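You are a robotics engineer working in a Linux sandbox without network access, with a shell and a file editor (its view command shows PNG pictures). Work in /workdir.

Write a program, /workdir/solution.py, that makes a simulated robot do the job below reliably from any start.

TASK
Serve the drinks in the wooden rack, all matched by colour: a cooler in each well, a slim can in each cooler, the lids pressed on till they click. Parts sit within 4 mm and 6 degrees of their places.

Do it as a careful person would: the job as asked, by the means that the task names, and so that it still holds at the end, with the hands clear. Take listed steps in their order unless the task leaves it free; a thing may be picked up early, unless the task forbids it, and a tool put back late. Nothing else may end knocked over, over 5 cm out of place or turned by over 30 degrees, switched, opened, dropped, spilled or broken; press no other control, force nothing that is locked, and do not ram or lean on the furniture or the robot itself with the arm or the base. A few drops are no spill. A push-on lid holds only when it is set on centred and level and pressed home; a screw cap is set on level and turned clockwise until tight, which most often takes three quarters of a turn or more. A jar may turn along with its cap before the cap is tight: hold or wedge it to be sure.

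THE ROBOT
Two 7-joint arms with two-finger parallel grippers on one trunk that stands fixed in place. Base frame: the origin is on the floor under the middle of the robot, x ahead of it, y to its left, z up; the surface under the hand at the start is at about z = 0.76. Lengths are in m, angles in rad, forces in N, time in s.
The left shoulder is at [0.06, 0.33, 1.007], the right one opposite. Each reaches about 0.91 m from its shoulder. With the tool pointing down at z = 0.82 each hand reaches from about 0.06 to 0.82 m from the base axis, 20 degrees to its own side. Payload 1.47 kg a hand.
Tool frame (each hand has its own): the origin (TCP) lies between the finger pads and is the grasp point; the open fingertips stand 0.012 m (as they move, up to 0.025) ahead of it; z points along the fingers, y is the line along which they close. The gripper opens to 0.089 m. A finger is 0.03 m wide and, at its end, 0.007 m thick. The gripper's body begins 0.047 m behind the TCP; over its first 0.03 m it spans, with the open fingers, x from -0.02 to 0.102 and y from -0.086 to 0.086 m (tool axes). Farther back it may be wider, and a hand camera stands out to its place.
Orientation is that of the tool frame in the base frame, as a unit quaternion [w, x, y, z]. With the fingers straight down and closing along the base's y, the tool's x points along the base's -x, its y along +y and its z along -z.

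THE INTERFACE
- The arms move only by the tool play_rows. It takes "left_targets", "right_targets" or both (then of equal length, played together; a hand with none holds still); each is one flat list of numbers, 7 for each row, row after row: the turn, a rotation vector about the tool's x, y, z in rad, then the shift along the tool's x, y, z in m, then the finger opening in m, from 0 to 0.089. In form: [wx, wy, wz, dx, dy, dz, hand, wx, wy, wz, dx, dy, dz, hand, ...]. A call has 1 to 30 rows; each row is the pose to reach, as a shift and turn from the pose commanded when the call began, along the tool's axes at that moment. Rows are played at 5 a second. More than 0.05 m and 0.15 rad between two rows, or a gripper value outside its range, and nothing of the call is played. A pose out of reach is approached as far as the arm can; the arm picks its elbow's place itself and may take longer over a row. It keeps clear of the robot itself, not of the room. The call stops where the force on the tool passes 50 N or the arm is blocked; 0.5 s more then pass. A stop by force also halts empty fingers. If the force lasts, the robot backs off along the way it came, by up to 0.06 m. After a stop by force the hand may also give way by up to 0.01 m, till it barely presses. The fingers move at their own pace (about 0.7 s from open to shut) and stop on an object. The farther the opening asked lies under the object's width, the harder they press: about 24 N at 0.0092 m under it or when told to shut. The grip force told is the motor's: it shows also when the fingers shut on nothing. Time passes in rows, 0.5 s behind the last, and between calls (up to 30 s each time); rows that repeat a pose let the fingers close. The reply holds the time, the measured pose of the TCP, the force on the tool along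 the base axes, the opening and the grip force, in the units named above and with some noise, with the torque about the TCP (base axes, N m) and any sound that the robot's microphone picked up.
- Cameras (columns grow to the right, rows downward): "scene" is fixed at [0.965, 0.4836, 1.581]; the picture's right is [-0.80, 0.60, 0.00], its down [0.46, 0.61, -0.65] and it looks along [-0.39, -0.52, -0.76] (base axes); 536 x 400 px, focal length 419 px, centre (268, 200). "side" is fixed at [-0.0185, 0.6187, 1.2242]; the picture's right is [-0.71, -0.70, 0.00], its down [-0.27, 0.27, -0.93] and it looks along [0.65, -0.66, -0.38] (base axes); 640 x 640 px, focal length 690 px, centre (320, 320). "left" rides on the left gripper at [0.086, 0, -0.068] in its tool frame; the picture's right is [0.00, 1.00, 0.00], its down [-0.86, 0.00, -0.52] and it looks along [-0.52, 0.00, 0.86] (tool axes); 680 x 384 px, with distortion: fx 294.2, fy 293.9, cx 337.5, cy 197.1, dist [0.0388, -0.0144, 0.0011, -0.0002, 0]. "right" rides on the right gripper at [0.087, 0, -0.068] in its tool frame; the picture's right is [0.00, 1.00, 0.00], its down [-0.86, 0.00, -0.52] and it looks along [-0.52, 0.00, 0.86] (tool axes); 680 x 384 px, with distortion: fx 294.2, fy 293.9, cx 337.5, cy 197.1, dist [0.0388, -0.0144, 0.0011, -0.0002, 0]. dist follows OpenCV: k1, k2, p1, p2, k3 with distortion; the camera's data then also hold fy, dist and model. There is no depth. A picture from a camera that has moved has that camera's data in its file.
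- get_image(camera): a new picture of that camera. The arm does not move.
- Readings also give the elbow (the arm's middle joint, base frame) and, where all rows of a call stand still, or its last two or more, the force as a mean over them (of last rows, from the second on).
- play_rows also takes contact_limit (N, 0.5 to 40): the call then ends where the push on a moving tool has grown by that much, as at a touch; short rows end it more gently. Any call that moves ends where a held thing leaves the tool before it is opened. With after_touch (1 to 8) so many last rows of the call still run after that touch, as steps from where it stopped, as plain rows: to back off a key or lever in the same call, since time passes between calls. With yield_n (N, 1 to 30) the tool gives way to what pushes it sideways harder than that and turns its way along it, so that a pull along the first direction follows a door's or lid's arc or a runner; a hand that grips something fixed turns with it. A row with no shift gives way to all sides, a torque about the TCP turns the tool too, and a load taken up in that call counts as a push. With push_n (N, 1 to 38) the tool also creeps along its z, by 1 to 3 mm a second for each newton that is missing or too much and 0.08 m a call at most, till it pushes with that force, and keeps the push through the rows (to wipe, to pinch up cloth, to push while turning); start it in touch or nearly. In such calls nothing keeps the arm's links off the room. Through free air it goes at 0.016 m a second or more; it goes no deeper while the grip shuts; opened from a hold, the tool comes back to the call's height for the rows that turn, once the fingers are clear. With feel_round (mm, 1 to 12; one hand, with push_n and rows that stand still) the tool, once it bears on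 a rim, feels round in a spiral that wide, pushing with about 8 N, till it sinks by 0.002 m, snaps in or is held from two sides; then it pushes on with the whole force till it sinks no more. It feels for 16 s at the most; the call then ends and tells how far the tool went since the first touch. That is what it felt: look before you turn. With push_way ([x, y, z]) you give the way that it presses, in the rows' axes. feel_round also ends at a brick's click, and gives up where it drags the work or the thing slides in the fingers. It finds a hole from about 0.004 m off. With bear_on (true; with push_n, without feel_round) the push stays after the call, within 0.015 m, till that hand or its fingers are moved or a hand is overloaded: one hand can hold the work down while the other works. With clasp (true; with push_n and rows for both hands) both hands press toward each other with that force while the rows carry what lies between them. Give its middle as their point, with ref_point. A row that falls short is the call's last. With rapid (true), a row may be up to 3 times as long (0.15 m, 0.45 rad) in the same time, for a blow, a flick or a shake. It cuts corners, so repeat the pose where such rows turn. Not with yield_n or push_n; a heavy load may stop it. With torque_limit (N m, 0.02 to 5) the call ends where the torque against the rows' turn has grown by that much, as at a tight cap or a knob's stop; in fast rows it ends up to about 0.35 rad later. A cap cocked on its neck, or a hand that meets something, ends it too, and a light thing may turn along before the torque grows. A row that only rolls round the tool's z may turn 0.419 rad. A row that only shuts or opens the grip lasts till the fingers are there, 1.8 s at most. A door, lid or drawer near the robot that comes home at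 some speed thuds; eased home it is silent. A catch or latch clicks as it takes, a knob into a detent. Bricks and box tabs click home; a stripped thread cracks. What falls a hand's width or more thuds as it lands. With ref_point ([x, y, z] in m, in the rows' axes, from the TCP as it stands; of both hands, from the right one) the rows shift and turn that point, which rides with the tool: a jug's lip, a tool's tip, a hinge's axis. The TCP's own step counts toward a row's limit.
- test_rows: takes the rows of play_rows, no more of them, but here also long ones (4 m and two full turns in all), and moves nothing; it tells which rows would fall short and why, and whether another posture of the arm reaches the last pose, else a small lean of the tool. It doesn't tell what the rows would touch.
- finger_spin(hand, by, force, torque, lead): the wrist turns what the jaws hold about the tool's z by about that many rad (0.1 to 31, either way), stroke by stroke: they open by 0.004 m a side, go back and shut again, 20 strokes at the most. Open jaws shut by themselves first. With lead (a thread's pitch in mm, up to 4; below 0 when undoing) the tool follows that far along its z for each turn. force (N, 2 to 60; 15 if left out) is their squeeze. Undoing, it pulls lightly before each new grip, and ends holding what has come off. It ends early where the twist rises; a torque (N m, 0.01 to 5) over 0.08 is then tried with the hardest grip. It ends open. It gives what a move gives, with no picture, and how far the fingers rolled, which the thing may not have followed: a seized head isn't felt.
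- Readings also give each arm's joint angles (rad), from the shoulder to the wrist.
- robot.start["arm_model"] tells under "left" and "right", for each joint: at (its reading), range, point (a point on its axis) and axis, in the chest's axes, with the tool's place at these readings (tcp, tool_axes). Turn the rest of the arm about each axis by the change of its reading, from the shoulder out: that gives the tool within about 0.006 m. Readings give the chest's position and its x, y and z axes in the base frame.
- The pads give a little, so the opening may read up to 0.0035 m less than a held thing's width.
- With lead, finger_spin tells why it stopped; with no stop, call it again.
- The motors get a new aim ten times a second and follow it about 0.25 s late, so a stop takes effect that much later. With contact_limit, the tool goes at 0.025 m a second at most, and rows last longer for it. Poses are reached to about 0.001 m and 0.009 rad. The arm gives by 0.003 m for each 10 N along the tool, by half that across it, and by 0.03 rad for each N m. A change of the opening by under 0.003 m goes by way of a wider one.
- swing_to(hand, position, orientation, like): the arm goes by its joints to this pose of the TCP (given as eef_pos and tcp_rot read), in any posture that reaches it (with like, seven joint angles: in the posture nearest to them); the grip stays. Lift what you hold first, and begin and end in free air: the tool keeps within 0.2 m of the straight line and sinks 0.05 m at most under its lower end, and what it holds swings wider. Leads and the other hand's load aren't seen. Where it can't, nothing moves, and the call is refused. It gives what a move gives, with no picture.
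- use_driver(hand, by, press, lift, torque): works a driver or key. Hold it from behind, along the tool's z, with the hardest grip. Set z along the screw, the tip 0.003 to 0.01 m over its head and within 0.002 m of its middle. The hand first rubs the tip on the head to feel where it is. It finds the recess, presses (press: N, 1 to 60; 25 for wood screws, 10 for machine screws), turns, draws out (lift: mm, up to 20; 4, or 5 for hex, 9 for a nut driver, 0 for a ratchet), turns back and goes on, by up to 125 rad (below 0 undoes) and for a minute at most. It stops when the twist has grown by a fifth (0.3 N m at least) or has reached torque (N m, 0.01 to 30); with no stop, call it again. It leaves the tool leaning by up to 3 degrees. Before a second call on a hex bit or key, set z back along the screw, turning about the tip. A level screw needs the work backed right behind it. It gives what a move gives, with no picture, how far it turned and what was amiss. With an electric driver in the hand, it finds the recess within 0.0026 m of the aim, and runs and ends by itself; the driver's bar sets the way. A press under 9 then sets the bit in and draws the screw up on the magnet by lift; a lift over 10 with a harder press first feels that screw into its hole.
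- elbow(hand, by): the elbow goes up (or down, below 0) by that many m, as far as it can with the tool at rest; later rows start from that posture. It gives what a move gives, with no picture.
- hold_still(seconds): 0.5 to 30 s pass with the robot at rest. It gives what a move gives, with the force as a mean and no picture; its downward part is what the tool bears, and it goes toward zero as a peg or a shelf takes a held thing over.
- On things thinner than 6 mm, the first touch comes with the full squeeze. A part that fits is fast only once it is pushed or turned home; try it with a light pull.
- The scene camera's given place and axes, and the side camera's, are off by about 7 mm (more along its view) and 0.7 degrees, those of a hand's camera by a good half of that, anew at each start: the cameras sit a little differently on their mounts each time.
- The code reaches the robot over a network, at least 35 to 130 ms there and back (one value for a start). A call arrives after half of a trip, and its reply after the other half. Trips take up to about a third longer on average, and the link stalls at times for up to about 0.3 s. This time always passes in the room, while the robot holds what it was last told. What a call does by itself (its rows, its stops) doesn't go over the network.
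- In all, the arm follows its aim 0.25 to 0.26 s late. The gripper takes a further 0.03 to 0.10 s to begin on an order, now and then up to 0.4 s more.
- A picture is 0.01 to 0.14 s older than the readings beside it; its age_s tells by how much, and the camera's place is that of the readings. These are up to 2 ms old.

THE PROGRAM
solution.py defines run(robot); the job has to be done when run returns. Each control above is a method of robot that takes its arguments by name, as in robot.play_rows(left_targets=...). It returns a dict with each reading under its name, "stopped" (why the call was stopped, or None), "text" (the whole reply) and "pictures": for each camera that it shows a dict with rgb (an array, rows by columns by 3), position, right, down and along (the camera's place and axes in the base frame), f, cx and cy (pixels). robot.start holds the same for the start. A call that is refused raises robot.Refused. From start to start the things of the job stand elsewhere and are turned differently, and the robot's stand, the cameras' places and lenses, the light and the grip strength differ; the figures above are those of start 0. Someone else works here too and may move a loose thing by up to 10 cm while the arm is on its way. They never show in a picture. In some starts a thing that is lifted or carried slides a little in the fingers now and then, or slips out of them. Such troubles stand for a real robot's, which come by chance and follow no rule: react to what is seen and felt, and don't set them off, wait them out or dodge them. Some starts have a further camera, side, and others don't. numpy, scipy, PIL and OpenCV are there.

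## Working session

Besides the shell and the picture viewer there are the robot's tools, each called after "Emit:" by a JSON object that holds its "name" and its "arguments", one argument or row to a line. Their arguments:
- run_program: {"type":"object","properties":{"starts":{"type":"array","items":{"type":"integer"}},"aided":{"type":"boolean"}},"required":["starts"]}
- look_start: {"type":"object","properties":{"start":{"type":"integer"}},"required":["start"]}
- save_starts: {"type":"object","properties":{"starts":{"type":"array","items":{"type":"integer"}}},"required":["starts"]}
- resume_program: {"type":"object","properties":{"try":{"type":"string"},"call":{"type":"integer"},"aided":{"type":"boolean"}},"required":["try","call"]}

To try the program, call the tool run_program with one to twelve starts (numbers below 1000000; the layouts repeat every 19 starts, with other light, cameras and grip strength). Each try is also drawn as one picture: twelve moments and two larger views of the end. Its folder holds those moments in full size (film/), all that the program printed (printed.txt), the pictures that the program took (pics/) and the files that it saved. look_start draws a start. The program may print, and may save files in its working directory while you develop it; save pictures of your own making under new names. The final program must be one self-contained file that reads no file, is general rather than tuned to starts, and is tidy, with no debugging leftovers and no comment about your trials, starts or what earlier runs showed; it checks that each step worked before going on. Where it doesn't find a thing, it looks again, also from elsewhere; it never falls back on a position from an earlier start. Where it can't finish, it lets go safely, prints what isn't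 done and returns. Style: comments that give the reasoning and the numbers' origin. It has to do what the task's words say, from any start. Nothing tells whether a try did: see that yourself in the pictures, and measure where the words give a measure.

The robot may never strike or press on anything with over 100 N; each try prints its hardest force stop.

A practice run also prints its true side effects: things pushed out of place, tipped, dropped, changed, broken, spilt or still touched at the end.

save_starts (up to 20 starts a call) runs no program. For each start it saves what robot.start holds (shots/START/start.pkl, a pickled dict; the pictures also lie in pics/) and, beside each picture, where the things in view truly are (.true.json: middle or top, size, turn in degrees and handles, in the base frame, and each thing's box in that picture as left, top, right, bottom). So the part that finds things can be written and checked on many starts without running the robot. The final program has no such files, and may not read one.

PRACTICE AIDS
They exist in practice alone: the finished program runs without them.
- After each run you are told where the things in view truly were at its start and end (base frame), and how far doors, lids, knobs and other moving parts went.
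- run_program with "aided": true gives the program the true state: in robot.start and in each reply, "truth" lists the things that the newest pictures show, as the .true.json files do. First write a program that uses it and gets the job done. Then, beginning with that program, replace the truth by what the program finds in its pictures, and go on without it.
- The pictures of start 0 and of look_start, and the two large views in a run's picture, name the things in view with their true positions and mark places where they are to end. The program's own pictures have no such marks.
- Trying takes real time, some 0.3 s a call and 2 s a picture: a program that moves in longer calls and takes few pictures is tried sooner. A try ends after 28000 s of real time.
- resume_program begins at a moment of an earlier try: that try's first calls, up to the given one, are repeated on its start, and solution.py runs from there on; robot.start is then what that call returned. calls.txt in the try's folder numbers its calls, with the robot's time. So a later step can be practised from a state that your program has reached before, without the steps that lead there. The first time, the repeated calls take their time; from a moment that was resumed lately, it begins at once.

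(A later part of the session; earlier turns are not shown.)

```bash
cd /workdir; wc -l src/*.py; cat src/a_head.py src/b_grip.py
```

```text
  101 src/a_head.py
  107 src/b_grip.py
  124 src/c_see.py
  131 src/d_fit.py
   47 src/d_outline.py
  296 src/e_scene.py
  202 src/f_plan.py
  172 src/g_arm.py
  304 src/z_job.py
 1484 total
"""Serve four drinks in the rack: coolers into wells, cans into coolers, lids onto cans.

Every part is an upright cylinder, so it is found as a level circle in the hand cameras'
pictures. Units are metres, radians and newtons; places are in the base frame.
"""
import collections
import contextlib
import copy
import itertools
from dataclasses import dataclass

import cv2
import numpy as np
from scipy import ndimage
from scipy.optimize import least_squares
from scipy.spatial.transform import Rotation

UP = np.array([0.0, 0.0, 1.0])
COLOURS = ("red", "yellow", "green", "blue")
SIDE = {"left": 1.0, "right": -1.0}
TABLE = 0.76
GROUND = TABLE + 0.003      # loose parts rest on the table or on the 5 mm tray


@dataclass(frozen=True)
class Shape:
    radius: float
    height: float
    seated: float       # its top above the rack's, once it is in its place
    edges: tuple        # radii of the circles that show on the top, outermost first
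    wall: float = 0.0   # a thin rim shows as a bright line of this width
    bevel: float = 0.0  # the outermost circle lies this far under the top
    taper: float = 0.0  # the wall begins this far above the foot


# The set's dimensions, in the order of stacking. Wells are 20 mm deep, a cooler's floor is
# 5 mm thick, and a lid that has clicked overlaps its can by 5 mm.
SHAPES = {
    "well": Shape(0.0390, 0.034, 0.000, (0.0390, 0.0315)),
    "cooler": Shape(0.0305, 0.088, 0.068, (0.0303, 0.0281), wall=0.0022),
    "can": Shape(0.0265, 0.134, 0.119, (0.0249,), taper=0.005),
    "lid": Shape(0.0280, 0.016, 0.130, (0.0278,), bevel=0.0022),
}
RACK = TABLE + SHAPES["well"].height
BELOW = {"cooler": "well", "can": "cooler", "lid": "can"}


class Trouble(Exception):
    """A step did not work out; the message tells what was seen or felt."""


def name(key):
    return f"{key[1]} {key[0]}"


def turn(vector):
    return Rotation.from_rotvec(vector).as_matrix()


def turn_between(a, b):
    """The rotation vector, in a's axes, that takes orientation a to b."""
    return Rotation.from_matrix(a.T @ b).as_rotvec()


def norm(v):
    return np.linalg.norm(v, axis=-1)


def unit(v):
    return v / np.maximum(norm(v), 1e-9)[..., None]


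def across(v, axis):
    """The part of v at right angles to a unit axis."""
    return v - (v * axis).sum(-1, keepdims=True) * axis


def level(azimuth):
    """Horizontal unit vectors."""
    return np.stack([np.cos(azimuth), np.sin(azimuth), np.zeros_like(azimuth)], axis=-1)


def bearing(v):
    return np.arctan2(v[1], v[0])


def leaning(azimuth, lean):
    """Unit vectors that lean from straight up toward the azimuth."""
    return np.sin(lean)[..., None] * level(azimuth) + np.cos(lean)[..., None] * UP


def apart(a, b):
    """Distance as seen from above."""
    return norm(a[..., :2] - b[..., :2])


def at_height(point, z):
    """A copy of a point or pose with another z."""
    point = np.array(point, float)
    point[..., 2] = z
    return point


# ---------------------------------------------------------------- the arm's shape
# A pose is (x, y, z, azimuth, tilt): the fingers lean from straight down toward the azimuth
# and close along a level line. The camera is on the outer, upper side.

OPEN = 0.089
CAMERA = np.array([0.0865, 0.0, -0.068])
CAMERA_AXES = np.array([[0, 1, 0], [-0.85536, 0, -0.51803], [-0.51803, 0, 0.85536]])
PAD = 0.015                                  # half a finger's width
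UPPER_ARM, FOREARM = 0.2977, 0.3512          # joint to joint, from the robot's arm model


def tool_rotation(pose):
    out, tilt = level(pose[..., 3]), pose[..., 4, None]
    x = np.cos(tilt) * out + np.sin(tilt) * UP
    z = np.sin(tilt) * out - np.cos(tilt) * UP
    return np.stack([x, np.cross(z, x), z], axis=-1)


def shifted(pose, shift):
    return pose + np.append(shift, (0, 0))


def camera_offset(pose):
    return tool_rotation(pose) @ CAMERA


def finger_tip(opening):
    """How far the fingertips stand ahead of the TCP: they ride on 55 mm parallel links."""
    return np.sqrt(0.055 ** 2 - (opening / 2 - 0.009) ** 2) - 0.030


def finger_outline(opening):
    """The outer side of one finger, from its tip to the knuckle, as (y, z) in tool axes."""
    half, tip = opening / 2, finger_tip(opening)
    knuckle = (np.interp(opening, (0.0, 0.07, OPEN), (0.054, 0.082, 0.086)),
               np.interp(opening, (0.0, 0.07, OPEN), (-0.038, -0.056, -0.066)))
    return np.array([(half, tip), (half + 0.007, tip), (half + 0.0135, tip - 0.011),
                     (half + 0.0135, tip - 0.040), (half + 0.020, tip - 0.047), knuckle])


def finger_points(opening):
    outline = finger_outline(opening)
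    side = np.vstack([outline, (outline[2:-1] + outline[3:]) / 2, outline[-1] - (0, 0.012)])
    return np.array([(x, sign * y, z) for x in (-PAD, 0, PAD) for sign in (-1, 1) for y, z in side])


def slab(xs, half_width, z):
    return [(x, y, z) for x in xs for y in np.linspace(-half_width, half_width, 5)]


# The rigid parts of the hand, as measured on its pictures: palm, housing, the plug block on
# the lower side, and the camera with its bracket.
BODY_POINTS = np.array(
    slab((-0.02, 0, 0.02), 0.03, -0.047) + slab((-0.025, 0.025), 0.052, -0.075)
    + slab((-0.0375, 0.0375), 0.052, -0.115) + slab((-0.0375, 0.0375), 0.055, -0.16)
    + slab((-0.056, -0.04), 0.022, -0.081) + slab((-0.056,), 0.022, -0.121)
    + slab((0.072,), 0.018, -0.074) + slab((0.1,), 0.018, -0.058) + slab((0.107,), 0.018, -0.085))
WRIST_RADIUS = 0.048


def shoulder(hand):
    return np.array([0.06, 0.33 * SIDE[hand], 1.007])


def wrist_joints(hand, pose):
    """Where the tool's axis meets the wrist link, and that link's other end."""
    along = tool_rotation(pose)[..., 2]
    heel = pose[..., :3] - 0.2468 * along
    return heel, heel - 0.076 * unit(across(heel - shoulder(hand), along))


def spare_reach(hand, pose):
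    return UPPER_ARM + FOREARM - norm(wrist_joints(hand, pose)[1] - shoulder(hand))


def pulled_in(hand, pose, spare=0.006):
    """The pose, drawn level toward the shoulder till it is in reach. A straight elbow is slow."""
    pose = np.array(pose, float)
    for _ in range(4):
        inward = unit(across(shoulder(hand) - wrist_joints(hand, pose)[1], UP))
        pose[..., :3] += np.maximum(spare - spare_reach(hand, pose), 0)[..., None] * inward
    return pose


def forearm_line(hand, pose, lift=1.0, offset=0.0):
    """From the wrist back along the forearm, with the elbow `lift` of the way up."""
    back = shoulder(hand) - wrist_joints(hand, pose)[1]
    span = norm(back)
    cosine = (FOREARM ** 2 + span ** 2 - UPPER_ARM ** 2) / (2 * FOREARM * span)
    rise = (lift * np.arccos(np.clip(cosine, -1, 1)) + offset)[..., None]
    return np.cos(rise) * unit(back) + np.sin(rise) * unit(across(UP, unit(back)))


def arm_centres(hand, pose):
    """Centres of balls that cover wrist and forearm; the elbow may stay half way down."""
    heel, wrist = wrist_joints(hand, pose)
    along, back = tool_rotation(pose)[..., 2], forearm_line(hand, pose, lift=0.5)
    return np.stack([heel + 0.07 * along, heel + 0.035 * along, heel, (heel + wrist) / 2]
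                    + [wrist + k * back for k in np.arange(0, 0.25, 0.04)], axis=-2)


def wrist_bend(hand, pose):
    """Near zero the wrist is singular. The forearm's roll axis is 0.22 rad off its length."""
    roll_axis = -forearm_line(hand, pose, offset=0.22)
    return np.arccos(np.clip((roll_axis * tool_rotation(pose)[..., 2]).sum(-1), -1, 1))
```

```bash
cd /workdir; cat src/g_arm.py src/f_plan.py
```

```text
# ---------------------------------------------------------------- moving

TRAVEL = RACK + SHAPES["lid"].seated + 0.05      # an empty hand passes over every part at this height
STRETCHED = "at the end of its reach"


def eased(waypoints, step):
    """Rows that ease in and out of each leg, and stand still in the end."""
    poses = []
    for start, goal in zip(waypoints, waypoints[1:]):
        # An eased leg peaks at 1.5 times its mean speed; a row may turn 0.15 rad.
        way = goal - start
        count = int(1.5 * max(norm(way[:3]) / step, norm(way[3:]) / 0.13)) + 1
        poses += [start + way * k * k * (3 - 2 * k) for k in np.arange(1, count + 1) / count]
    return poses + poses[-1:] * 2


class Arm:
    """One arm, its gripper and its camera.

    Rows count from the commanded pose, which is not told, so `aim` keeps track of it. Starting
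    from the measured pose instead would add the joints' hunting of one move to the next.
    """

    def __init__(self, robot, hand):
        self.robot, self.hand = robot, hand
        self.mount = np.zeros(6)
        self.opening = OPEN
        self.clicks = 0
        self.read(robot.start)

    def call(self, control, **arguments):
        try:
            return getattr(self.robot, control)(**arguments)
        except self.robot.Refused as refusal:
            raise Trouble(f"the robot refused {control} ({refusal})") from None

    def read(self, reply, aim=None):
        """Takes in a reply. Unless the call ran through to a known aim, the measured pose is it."""
        w, x, y, z = reply[f"{self.hand}_tcp_rot"]
        self.axes = Rotation.from_quat([x, y, z, w]).as_matrix()
        closing = self.axes[:, 1]
        self.pose = np.array([*reply[f"{self.hand}_eef_pos"], np.arctan2(closing[0], -closing[1]),
                              np.arctan2(self.axes[2, 0], -self.axes[2, 2])])
        self.width = reply[f"{self.hand}_grip_width"]
        self.force = np.array(reply[f"{self.hand}_force"])
        self.joints = np.array(reply[f"{self.hand}_joint angles"])
        text = reply.get("text", "")
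        self.stopped = reply.get("stopped") or (STRETCHED if "out of reach" in text else None)
        self.clicks += any(line.startswith("heard") and ("snap" in line or "click" in line)
                           for line in text.splitlines())
        if aim is None or self.stopped:
            aim, self.checks = (self.pose, self.axes), 0
        self.aim, self.aim_axes = aim

    def play(self, poses, **options):
        rows = [[*turn_between(self.aim_axes, tool_rotation(pose)),
                 *(pose[:3] - self.aim[:3]) @ self.aim_axes, self.opening] for pose in poses]
        return self.call("play_rows", **{f"{self.hand}_targets": np.ravel(rows).tolist()}, **options)

    def follow(self, poses, **options):
        """Plays one row for each pose, 30 to a call. Returns whether all were played."""
        for chunk in np.array_split(poses, -(-len(poses) // 30)):
            self.read(self.play(chunk, **options), (chunk[-1], tool_rotation(chunk[-1])))
            if self.stopped and "left the tool" in self.stopped:
                raise Trouble(f"the {self.hand} hand lost what it held")
            if self.stopped:
                return False
        say('   e',(self.pose-self.aim)*1000,'roll %.1f'%(self.axes[2,1]*1000))  #DEV
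        return True

    def settle(self):
        """Moves `aim` toward the measured pose: a running mean over the last four rests."""
        self.checks = min(self.checks + 1, 4)
        self.aim = self.aim + (self.pose - self.aim) / self.checks
        self.aim_axes = self.aim_axes @ turn(turn_between(self.aim_axes, self.axes) / self.checks)

    def move(self, *waypoints, step=0.04):
        """Through free air. If the arm stalls at full stretch, it goes again, further in."""
        for spare in (0.006, 0.015):
            if self.follow(pulled_in(self.hand, eased([self.aim, *waypoints], step), spare)):
                return self.settle()
            if self.stopped != STRETCHED:
                break
        raise Trouble(f"the {self.hand} hand was {self.stopped}")

    def creep(self, goal, limit, step=0.005):
        """A slow, straight move that ends at a touch of `limit`. Returns whether it got there."""
        count = int(max(norm(goal[:3] - self.aim[:3]) / step, norm(goal[3:] - self.aim[3:]) / 0.03)) + 1
        poses = pulled_in(self.hand, np.linspace(self.aim, goal, count + 1)[1:], spare=0.0015)
        return self.follow(poses, contact_limit=limit)

    def set_opening(self, opening):
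        self.opening = min(opening, OPEN)
        reply = self.call("play_rows", **{f"{self.hand}_targets": [0.0] * 6 + [self.opening]})
        self.read(reply, (self.aim, self.aim_axes))

    def is_holding(self):
        """Whether something keeps the fingers from closing as far as they were told."""
        self.pause(1.0)
        return self.width > self.opening + 0.004

    def pause(self, seconds):
        self.read(self.call("hold_still", seconds=seconds), (self.aim, self.aim_axes))

    def push(self, force, **options):
        """Presses straight down from where the tool stands."""
        self.read(self.play([self.aim] * 3, push_n=force, push_way=(-UP @ self.aim_axes).tolist(), **options))
        # A push leaves the commanded pose a centimetre off the tool. A touch makes them one again.
        if not self.stopped:
            self.creep(shifted(self.aim, -0.003 * UP), 2, step=0.001)

    def look(self):
        picture = self.call("get_image", camera=self.hand)["pictures"][self.hand]
        return View(picture, self.mount, self.pose[:3], self.axes, self.width)

    def rest_pose(self):
        """Drawn back to its own side and high, out of the other arm's way and view."""
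        return np.array([0.36, 0.38 * SIDE[self.hand], 1.14, 0.0, 0.3])

    def is_wound(self):
        """Near an upright upper arm or a straight wrist, the roll joints can drift toward their ends."""
        return np.abs(self.joints[[0, 2]]).max() > 1.0 or abs(self.joints[4]) > 2.0 or self.joints[5] < 0

    def unwind(self):
        """Swings to the rest pose with every roll joint mid-range, so it can turn either way."""
        pose = self.rest_pose()
        x, y, z, w = Rotation.from_matrix(tool_rotation(pose)).as_quat()
        self.read(self.call("swing_to", hand=self.hand, position=pose[:3].tolist(),
                            orientation=[w, x, y, z], like=[0, -0.6, 0, 2.2, 0, 1.0, 0]))

    def rest(self):
        pose = self.rest_pose()
        try:
            if norm(self.pose - pose) > 0.05:
                self.move(at_height(self.aim, max(self.aim[2], 1.0)), pose)
        except Trouble:
            # A joint at its end bars the straight way, but not a swing.
            if self.stopped != STRETCHED or self.pose[2] < TRAVEL - 0.005:
                raise
            self.unwind()
        if self.is_wound():
            with contextlib.suppress(Trouble):
                self.unwind()


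# Where the left camera goes for a survey (x, y, z, azimuth and tilt in degrees); the right one
# mirrors it. Neighbours make stereo pairs, and the spread of angles shows the mounting errors.
SURVEY = [(0.42, 0.36, 1.19, 0, 25), (0.54, 0.38, 1.20, 25, 31), (0.66, 0.38, 1.19, -10, 31),
          (0.77, 0.30, 1.16, 20, 45), (0.68, 0.24, 1.18, -25, 25), (0.77, 0.14, 1.16, -20, 40),
          (0.68, 0.08, 1.18, -20, 31), (0.58, 0.08, 1.16, -75, 20), (0.55, 0.22, 1.20, -15, 35),
          (0.45, 0.08, 1.19, -35, 31), (0.43, 0.22, 1.17, -70, 15)]


# Each further survey is shifted, so that what was hidden or in glare may show.
SURVEY_SHIFTS = [(0, 0.04, 0), (-0.03, 0.0, 0.02), (0.01, 0.08, -0.02), (-0.06, 0.05, 0.04)]


def survey_views(arms, number):
    views = []
    for arm in arms:
        arm.opening = OPEN
        for other in arms:
            other.rest()
        side = SIDE[arm.hand]
        for x, y, z, azimuth, tilt in SURVEY:
            pose = np.array([x, side * y, z, *np.radians([side * azimuth, tilt])])
            arm.move(shifted(pose, SURVEY_SHIFTS[number % len(SURVEY_SHIFTS)] - camera_offset(pose)))
            views.append(arm.look())
    return views


# ---------------------------------------------------------------- planning

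@dataclass(frozen=True)
class Grip:
    """A way to hold an upright part. Kept at one tilt, the part stays upright at any azimuth."""
    kind: str
    tilt: float
    ahead: float      # the part's axis lies this far beyond the TCP
    depth: float      # its top lies this far above the TCP
    cost: float

    @property
    def width(self):
        return 2 * SHAPES[self.kind].radius

    @property
    def opening(self):
        return self.width + 0.014

    @property
    def slack(self):
        """How far the part can slide down and still be held: the pads end 22 mm under the TCP."""
        return self.depth + 0.022

    def pose(self, top, azimuth, lean=0.0):
        """The hand's pose on a part that is upright, or leans toward the azimuth."""
        angles = np.stack([azimuth, np.full_like(azimuth, self.tilt - lean)], axis=-1)
        offset = self.depth * leaning(azimuth, lean) + self.ahead * leaning(azimuth, lean + np.pi / 2)
        return np.concatenate([top - offset, angles], axis=-1)

    def top(self, pose):
        return pose[..., :3] + self.depth * UP + self.ahead * level(pose[..., 3])


def grips(kind, fallen):
    """Leaning adds reach, and so does a hold near the fingertips; a deep hold is firmer."""
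    if fallen:
        # Taken from above, a part on its side is upright once the fingers are nearly level.
        # Held 6 mm over its axis, it keeps the fingertips off the table.
        depths = {0.035: 0, 0.05: 0.5, 0.02: 1} if kind == "can" else {0.02: 0, 0.012: 1, 0.03: 1}
        return [Grip(kind, np.radians(tilt), 0.006, depth, cost + ((tilt - 68) / 10) ** 2)
                for tilt, (depth, cost) in itertools.product((60, 68, 76, 84), depths.items())]
    if kind == "lid":
        # The pads' lowest corner ends 3 mm above the lid's foot and 5 mm short of its axis.
        tip, tilts = finger_tip(2 * SHAPES[kind].radius), np.radians([-18, -9, 0, 8, 16, 23, 30, 37])
        return [Grip(kind, t, max(tip * np.sin(t) - PAD * np.cos(t) + 0.005, 0),
                     SHAPES[kind].height - 0.003 - tip * np.cos(t) - PAD * abs(np.sin(t)),
                     ((t - 0.15) / 0.2) ** 2) for t in tilts]
    # 17 mm down a can, the fingertips still clear the rim of its cooler.
    depths = {0.017: 0, 0.008: 1, 0.0: 4} if kind == "can" else {0.012: 0, 0.003: 0.7, -0.005: 3}
    leans = [(tilt, 0) for tilt in (0, 10, 20, 28, 35, 42)]
    leans += [(42, 0.008), (47, 0.008), (47, 0.014), (54, 0.014)]
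    return [Grip(kind, np.radians(tilt), ahead, depth, cost + ((tilt - 15) / 20) ** 2 + (ahead / 0.007) ** 2)
            for (tilt, ahead), (depth, cost) in itertools.product(leans, depths.items())
            if ahead == 0 or depth > 0]


def hand_clearance(scene, hand, poses, openings, skip=()):
    """For each pose, the least gap round fingers, hand and forearm. Fingers ignore `skip`."""
    def placed(points):
        return poses[:, None, :3] + points @ tool_rotation(poses).transpose(0, 2, 1)
    fingers, body = np.vstack([finger_points(opening) for opening in openings]), placed(BODY_POINTS)
    return np.min([scene.clearance(placed(fingers), skip).min(axis=1),
                   np.minimum(scene.clearance(body), body[..., 2] - TABLE).min(axis=1),
                   scene.clearance(arm_centres(hand, poses)).min(axis=1) - WRIST_RADIUS], axis=0)


def best_stance(scene, hand, grip, top, rise, axis=None):
    """The cheapest azimuth for a grip at this place, reached from `rise` above: (cost, pose).

    A fallen part, with its `axis`, leaves only one azimuth.
    """
    outward = bearing(top - shoulder(hand))
    if axis is None:
        poses = grip.pose(top, outward + np.radians(np.arange(-105, 106, 7.5)))
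    else:
        # Azimuths are read between -pi and pi, and must not jump from one end to the other.
        poses = grip.pose(top, np.clip([bearing(axis)], -3.1, 3.1), np.arccos(axis[2]))
    swing = poses[:, 3] - outward
    spare = np.minimum(spare_reach(hand, poses), spare_reach(hand, shifted(poses, rise * UP)))
    # The last joint turns 3.05 rad either way. Nearly level fingers must point sideways:
    # straight ahead they would bend the wrist backward.
    possible = (spare > 0.002) & (np.abs(swing) < 2.8) & ((poses[:, 4] < 1) | (np.abs(swing) > 0.9))
    poses, swing, spare = poses[possible], swing[possible], spare[possible]
    if not len(poses):
        return np.inf, None
    stack = [key for key, other in scene.tops.items() if apart(other, top) < 0.02]
    gap = hand_clearance(scene, hand, poses, (grip.width, grip.opening), stack)
    # Each term is 1 where it begins to matter: 9 mm of room, 12 mm of reach, 60 degrees of
    # swing, a wrist bent by 10 degrees.
    cost = (np.maximum(0.014 - gap, 0) / 0.005) ** 4 + np.maximum(0.04 - gap, 0) / 0.04
    cost += (np.maximum(0.025 - spare, 0) / 0.013) ** 2 + (swing / 1.05) ** 2
    cost += (np.maximum(0.35 - wrist_bend(hand, poses), 0) / 0.175) ** 2
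    cost[gap < 0.003] = np.inf
    return cost.min(), poses[cost.argmin()]


def load_clearance(scene, grip, poses, slid=0.0):
    """For each pose, the gap round the foot of the held part."""
    shape = SHAPES[grip.kind]
    foot = shape.radius * level(np.linspace(0, 2 * np.pi, 13)) - (shape.height + slid) * UP
    return scene.clearance(grip.top(poses)[:, None] + foot).min(axis=1)


def clear_height(scene, hand, waypoints, opening, lowest, grip=None):
    """The lowest TCP height for going level through these poses.

    The hand stays 22 mm clear of everything, and what it holds 8 mm, however far it may slide.
    """
    path = np.vstack([np.linspace(a, b, int(apart(a, b) / 0.02 + abs(a[3] - b[3]) / 0.2) + 2)
                      for a, b in zip(waypoints, waypoints[1:])])
    for z in np.arange(lowest, 1.2, 0.005):
        poses = pulled_in(hand, at_height(path, z))
        if hand_clearance(scene, hand, poses, (opening,)).min() > 0.022 and (
                not grip or load_clearance(scene, grip, poses, grip.slack).min() > 0.008):
            break
    return z


@dataclass
class Transfer:
    key: tuple
    hand: str
    grip: Grip
    pick: np.ndarray
    place: np.ndarray
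    to_seat: bool
    cost: float


def insertion_depth(kind):
    """How far a part goes down from the first touch of the one below it."""
    return SHAPES[BELOW[kind]].seated + SHAPES[kind].height - SHAPES[kind].seated


def plan_transfer(scene, key, spot=None):
    """The cheapest way for one hand to bring a part to its seat, or to a spot on the table."""
    kind = key[0]
    goal = scene.seat(*key) if spot is None else spot + SHAPES[kind].height * UP
    taken = any(colour != key[1] and apart(top, goal) < 0.04 for (_, colour), top in scene.tops.items())
    if taken or (spot is None and key in scene.fallen):
        return None
    rise = 0.025 + (insertion_depth(kind) if spot is None else 0)
    options = []
    for hand, grip in itertools.product(SIDE, grips(kind, key in scene.fallen)):
        place_cost, place = best_stance(scene, hand, grip, goal, rise)
        if np.isfinite(place_cost):
            pick_cost, pick = best_stance(scene, hand, grip, scene.tops[key], 0.04, scene.fallen.get(key))
            options.append(Transfer(key, hand, grip, pick, place, spot is None, grip.cost + pick_cost + place_cost))
    rest = scene.without(key)
    for plan in sorted((plan for plan in options if np.isfinite(plan.cost)), key=lambda plan: plan.cost):
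        ends = np.array([plan.pick, plan.place])
        z = clear_height(rest, plan.hand, ends, plan.grip.width, plan.place[2] + rise, plan.grip)
        # Reach shrinks with height, so the way up or down may slant toward the neighbours.
        shafts = np.linspace(ends, at_height(ends, z), 16).reshape(-1, 5)
        slanted = pulled_in(plan.hand, shafts[spare_reach(plan.hand, shafts) < 0])
        if np.all(load_clearance(rest, plan.grip, slanted) > 0.008):
            return plan
    return None


def plan_set_aside(scene, key):
    plans = (plan_transfer(scene, key, spot) for spot in scene.free_spots(4))
    return next((plan for plan in plans if plan), None)


def choose_transfer(scene, keys):
    """The next move toward seating these parts."""
    def urgency(plan):
        # The back row is best filled first, before the hand has to lean over the front row.
        return plan.cost - 30 * scene.seat(*plan.key)[0]

    missing = [key for kind, colour in keys for key in ((kind, colour), (BELOW[kind], colour))
               if key not in scene.tops]
    keys = [key for key in keys if all(other[1] != key[1] for other in missing)]
    if not keys:
        raise Trouble("no picture shows the " + " or the ".join(map(name, missing)))
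    direct = [plan for plan in (plan_transfer(scene, key) for key in keys) if plan]
    easy = [plan for plan in direct if plan.cost < 12]
    if easy:
        return min(easy, key=urgency)
    # Setting a part down on the way lets the other hand, or another grip, finish. That is
    # worth as much as a cost of 5.
    relays = [plan for plan in (plan_set_aside(scene, key) for key in keys) if plan
              and (apart(plan.pick, plan.place) > 0.1 or plan.key in scene.fallen)]
    best = min(direct + relays, key=lambda plan: plan.cost + 5 * (not plan.to_seat), default=None)
    if best and best.cost < 25:
        return best
    # What remains is hemmed in: move the neighbour whose absence helps most.
    choices = [(best.cost, best)] if best else []
    for key, other in itertools.product(keys, scene.tops):
        if other != key and not scene.in_rack(scene.tops[other]):
            freed, aside = plan_set_aside(scene.without(other), key), None
            if freed:
                aside = plan_set_aside(scene, other)
            if aside:
                choices.append((freed.cost + aside.cost + 8, aside))
    if not choices:
        raise Trouble("no hand can get at the " + " or the ".join(map(name, keys)))
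    return min(choices, key=lambda choice: choice[0])[1]
```

```bash
cd /workdir; head -c 29000 src/z_job.py
```

```text
# ---------------------------------------------------------------- the job

SQUEEZE = 0.012                                  # asked this far under a part's width, the grip is full
MOST_SETBACKS = 6                                # for one colour
MOST_MOVES = 60                                  # twelve would do if nothing were in the way


class Astray(Trouble):
    def __init__(self, key):
        super().__init__(f"the {name(key)} does not show where it should be")
        self.key = key


def locate(view, kind, top):
    """One picture's measure of a top that should be within 5 mm of `top`, or None."""
    found = sight(view, kind, top - SHAPES[kind].bevel * UP, 0.005)
    return found if found and found.support > 0.4 and abs(found.scale - 1) < 0.06 else None


def in_plain_view(view, scene, key):
    """Whether nearly all of a thing's top lies in the picture, with nothing before it."""
    top = scene.tops[key]
    rim = top + (SHAPES[key[0]].radius + 0.003) * level(np.linspace(0, 2 * np.pi, 16, endpoint=False))
    rays = rim[:, None] + np.linspace(0.05, 0.8, 30)[:, None] * (view.position - rim)[:, None]
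    free = scene.without(key).clearance(rays).min(axis=1) > 0.002
    steep = unit(view.position - top)[2] > 0.7
    return steep and np.mean(free & (view.labels_at(rim[None])[0] != UNSEEN)) > 0.9


def sighting_pose(grip, pose, seat, radius):
    """The pose, set back so far that a seat of this radius shows beyond the held part."""
    held, camera = SHAPES[grip.kind], camera_offset(pose)
    lead = camera @ level(pose[3])
    edge, over = grip.ahead + held.radius - lead, camera[2] - grip.depth
    drop = pose[2] + camera[2] - seat[2]
    nearest = drop * max(edge / over, edge / (over + held.height)) + radius
    # The picture's upper border lies 2 degrees beyond the line of the fingers.
    beyond = max(nearest, min(0, drop * np.tan(grip.tilt + 0.035) - radius))
    return shifted(pose, (grip.ahead - lead - beyond) * level(pose[3]))


class Job:
    def __init__(self, robot):
        self.arms = {hand: Arm(robot, hand) for hand in SIDE}
        self.scene = None
        self.surveys = 0
        self.calibrated = False
        self.clicked = set()        # colours whose lid is fast
        self.vouched = set()        # things that one picture missed, but a survey found unmoved
        self.setbacks = collections.Counter()

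    # ---- looking

    def survey(self):
        views = survey_views(list(self.arms.values()), self.surveys)
        self.surveys += 1
        self.calibrated = self.calibrated or calibrate_on(views, [arm.mount for arm in self.arms.values()])
        self.scene = Scene(views)
        say('found',len(self.scene.tops),[(k,(p-TRUE(k))*1000) for k,p in self.scene.tops.items() if norm(p-TRUE(k))>0.002])  #DEV

    def confirm(self, key, seen):
        if not seen and key not in self.vouched:
            raise Astray(key)

    def measure(self, view, key):
        """Corrects a thing's place by a picture from above it."""
        found = locate(view, key[0], self.scene.tops[key])
        say('measure',key,found and ('moved',(found.centre-self.scene.tops[key])[:2]*1000,'err',(found.centre-TRUE(key))[:2]*1000,'size %.1f sup %.2f'%((found.height_by_size()-found.centre[2])*1000,found.support)))  #DEV
        self.confirm(key, found)
        if found:
            self.scene.tops[key] = at_height(found.centre, self.scene.tops[key][2])

    def go_over(self, arm, pose):
        """Brings the empty hand over everything to this pose's place, and stays high."""
        z = clear_height(self.scene, arm.hand, [arm.aim, pose], OPEN, max(TRAVEL, pose[2]))
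        arm.move(at_height(arm.aim, max(z, arm.aim[2])), at_height(pose, z))

    def look_down(self, arm, top, azimuth, tilt, height=0.07):
        """A picture from straight above a top, where an error in its height does not shift it."""
        look = np.array([*top[:2], max(TRAVEL, top[2] + height), azimuth, np.clip(tilt, 0.3, 0.95)])
        self.go_over(arm, shifted(look, -across(camera_offset(look), UP)))
        return arm.look()

    def take_turn(self, hand):
        """The other arm stands back while this one works."""
        for arm in self.arms.values():
            if arm.hand != hand or arm.is_wound():
                arm.rest()
        return self.arms[hand]

    # ---- handling

    def reach_for(self, arm, key, pose):
        if not arm.creep(pose, 5, step=0.008):
            raise Trouble(f"the hand touched something on its way to the {name(key)}")

    def close_on(self, arm, key, grip):
        arm.set_opening(grip.width - SQUEEZE)
        # The pads give by up to 3.5 mm.
        if not -0.004 < arm.width - grip.width < 0.003:
            arm.set_opening(grip.opening)
            raise Trouble(f"the fingers did not close on the {name(key)}")
        self.vouched.discard(key)
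        self.scene.fallen.pop(key, None)
        del self.scene.tops[key]

    def pick(self, arm, plan):
        """Closes the fingers on an upright part. Returns the grip as it really came about."""
        key, kind, scene = plan.key, plan.key[0], self.scene
        view = self.look_down(arm, scene.tops[key], *plan.pick[3:])
        for other, top in scene.tops.items():
            if other not in (key, *scene.fallen) and not scene.in_rack(top) and in_plain_view(view, scene, other):
                self.confirm(other, locate(view, other[0], top))
        self.measure(view, key)
        top = scene.tops[key]
        pose = plan.grip.pose(top, plan.pick[3])
        arm.opening = plan.grip.opening
        self.go_over(arm, pose)
        # Loose things may be moved at any time: look once more before the fingers go round the
        # part, and again before they close.
        for goal in (at_height(pose, top[2] + 0.04), pose):
            self.reach_for(arm, key, goal)
            self.confirm(key, stands_at(arm.look(), kind, top))
        self.close_on(arm, key, plan.grip)
        offset = top - arm.pose[:3]
        return Grip(kind, arm.pose[4], offset @ level(arm.pose[3]), offset[2], 0)

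    def pick_fallen(self, arm, plan):
        """Takes a part on its side, and lifts it so high that it can swing upright over the others."""
        arm.opening = plan.grip.opening
        self.go_over(arm, plan.pick)
        for goal in (shifted(plan.pick, 0.04 * UP), plan.pick):
            self.reach_for(arm, plan.key, goal)
        self.close_on(arm, plan.key, plan.grip)
        # Turning before leaning keeps the wrist from passing through straight.
        lifted, turned = (at_height(pose, TRAVEL + 0.09) for pose in (plan.pick, [*plan.place[:4], 0.3]))
        arm.move(shifted(plan.pick, 0.04 * UP), lifted, turned, step=0.03)
        return plan.grip

    def seat(self, arm, key, grip, place):
        """Brings the held part over the one below it, aims by a last picture, and puts it home."""
        (kind, colour), scene = key, self.scene
        below, shape = (BELOW[kind], colour), SHAPES[kind]
        z = max(place[2] + insertion_depth(kind) + 0.025, arm.pose[2] + 0.03)
        for _ in range(2):
            look = sighting_pose(grip, at_height(place, z), scene.tops[below], SHAPES[below[0]].radius + 0.008)
            z = clear_height(scene, arm.hand, [arm.pose, look, place], grip.width, z, grip)
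        arm.move(at_height(arm.aim, z), at_height(look, z), step=0.03)
        view = arm.look()
        rim = grip.top(arm.pose) + shape.radius * level(np.linspace(0, 6, 20))
        view.hide(np.vstack([rim, rim - shape.height * UP]))
        self.measure(view, below)
        place = grip.pose(scene.seat(*key), place[3])
        arm.move(at_height(place, z), step=0.03)
        if not (self.press_lid(arm, place) if kind == "lid" else self.insert(arm, grip, place)):
            arm.creep(at_height(arm.aim, z), 8)
            raise Trouble(f"the {name(key)} did not go home")
        if kind == "lid":
            self.clicked.add(colour)
        self.let_go(arm, key, grip, scene.seat(*key))

    def insert(self, arm, grip, place):
        """Lowers a cooler or a can till it stands on its floor. Returns whether it does."""
        mouth = insertion_depth(grip.kind)

        def is_home():
            # A part that is caught stops in the top quarter of its hole. One that has slid down
            # in the fingers stops the hand early too, but then its rim shows at the right height.
            say('inserted',(arm.pose-place)*1000)  #DEV
            if arm.pose[2] - place[2] < 0.4 * mouth:
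                return True
            rim = held_height(arm.look(), grip.kind, grip.top(arm.pose))
            say('rim %.1f'%((rim-grip.top(place)[2])*1000))  #DEV
            return rim - grip.top(place)[2] < 0.35 * mouth

        if arm.creep(shifted(place, (mouth + 0.004) * UP), 4, step=0.008):
            arm.creep(shifted(place, -0.005 * UP), 10, step=0.004)
        # Feeling round may drag the rack, so a plain push comes first.
        for options in ({}, {"feel_round": 4}, {"feel_round": 8}):
            if is_home():
                return True
            arm.push(12, **options)
        return is_home()

    def press_lid(self, arm, place):
        """Presses the held lid on, harder and feeling round if need be. Returns whether it is fast."""
        before = arm.clicks
        if arm.creep(shifted(place, 0.016 * UP), 4, step=0.008):
            arm.creep(shifted(place, -0.012 * UP), 10, step=0.002)
        for options in ({}, {"feel_round": 4}):
            say('inserted',(arm.pose-place)*1000)  #DEV
            if arm.clicks == before:
                arm.push(20, **options)
        if arm.clicks > before:
            return True
        # With no click heard, a light pull tells: a lid that is fast lifts its can (2.6 N).
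        pressed = arm.aim
        arm.move(shifted(pressed, 0.012 * UP), step=0.005)
        arm.pause(1.5)
        if arm.force[2] > -1.3:
            return False
        arm.creep(pressed, 5, step=0.003)
        return True

    def set_down(self, arm, key, grip, place):
        """Stands the held part on the table."""
        z = clear_height(self.scene, arm.hand, [arm.pose, place], grip.width, arm.pose[2] + 0.03, grip)
        arm.move(at_height(arm.aim, z), at_height(place, z), step=0.03)
        if arm.creep(shifted(place, 0.015 * UP), 3, step=0.008):
            arm.creep(shifted(place, -0.012 * UP), 3, step=0.003)
        if arm.pose[2] - place[2] > grip.slack + 0.003:
            raise Trouble(f"the {name(key)} stopped short of the table")
        self.let_go(arm, key, grip, grip.top(place))

    def let_go(self, arm, key, grip, top):
        """Opens, rises clear, and sees that the part has stayed."""
        arm.set_opening(grip.opening)
        arm.creep(at_height(arm.aim, max(top[2] + 0.032, arm.aim[2] + 0.01)), 8)
        self.scene.tops[key] = top
        self.measure(self.look_down(arm, top, *arm.aim[3:]), key)

    def transfer(self, plan):
        arm, grip = self.take_turn(plan.hand), plan.grip
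        say('pick',plan.key,plan.hand,'tilt %.0f'%np.degrees(plan.grip.tilt),'cost %.1f'%plan.cost,plan.to_seat)  #DEV
        try:
            grip = (self.pick_fallen if plan.key in self.scene.fallen else self.pick)(arm, plan)
            place = grip.pose(plan.grip.top(plan.place), plan.place[3])
            (self.seat if plan.to_seat else self.set_down)(arm, plan.key, grip, place)
        except Trouble:
            self.withdraw(arm, plan, grip)
            raise

    def withdraw(self, arm, plan, grip):
        """After a trouble: puts what the hand holds on the table, or back, and rises straight up."""
        stances = (best_stance(self.scene, arm.hand, grip, spot + SHAPES[grip.kind].height * UP, 0.04)
                   for spot in self.scene.free_spots(6))
        places = [place for cost, place in stances if np.isfinite(cost)][:2] + [plan.pick]
        while arm.is_holding():
            with contextlib.suppress(Trouble):
                if places:
                    self.set_down(arm, plan.key, grip, places.pop(0))
                else:
                    arm.creep(at_height(arm.aim, TABLE), 3)
                    break
        arm.set_opening(max(grip.opening, arm.opening))
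        arm.creep(at_height(arm.aim, max(arm.aim[2], TRAVEL)), 8, step=0.008)

    # ---- the whole

    def is_done(self, key):
        return bool(self.scene) and self.scene.is_placed(*key) and (key[0] != "lid" or key[1] in self.clicked)

    def pending(self):
        """The parts of the first step that is still open, but for colours that were given up."""
        steps = ([(kind, colour) for colour in COLOURS if self.setbacks[colour] < MOST_SETBACKS
                  and not self.is_done((kind, colour))] for kind in BELOW)
        return next((keys for keys in steps if keys), [])

    def inspect(self):
        """A last look at each finished drink: later work might have disturbed it."""
        for key in (("lid", colour) for colour in COLOURS):
            if self.is_done(key):
                top = self.scene.tops[key]
                arm = self.take_turn("left" if top[1] > 0.05 else "right")
                self.measure(self.look_down(arm, top, bearing(top - shoulder(arm.hand)), 0.5), key)

    def serve(self):
        for arm in self.arms.values():
            arm.unwind()
        self.survey()
        for _ in range(MOST_MOVES):
            keys = self.pending()
            try:
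                if keys:
                    plan = choose_transfer(self.scene, keys)
                    keys = [plan.key]
                    self.transfer(plan)
                else:
                    self.inspect()
                    if not self.pending():
                        return
            except Trouble as trouble:
                print(f"Looking again: {trouble}.")
                self.setbacks.update(colour for _, colour in keys)
                if sum(self.setbacks.values())>8: raise Trouble('dev limit')  #DEV
                before = self.scene.tops
                self.survey()
                if isinstance(trouble, Astray) and trouble.key in self.scene.tops:
                    if norm(self.scene.tops[trouble.key] - before[trouble.key]) < 0.004:
                        self.vouched.add(trouble.key)


def run(robot):
    job = Job(robot)
    try:
        job.serve()
        for arm in job.arms.values():
            arm.rest()
    except Trouble as trouble:
        print(f"Had to stop: {trouble}.")
    undone = [name(key) for key in itertools.product(BELOW, COLOURS) if not job.is_done(key)]
    print("Not in place: " + ", ".join(undone) + "." if undone else "All four drinks are served.")
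```

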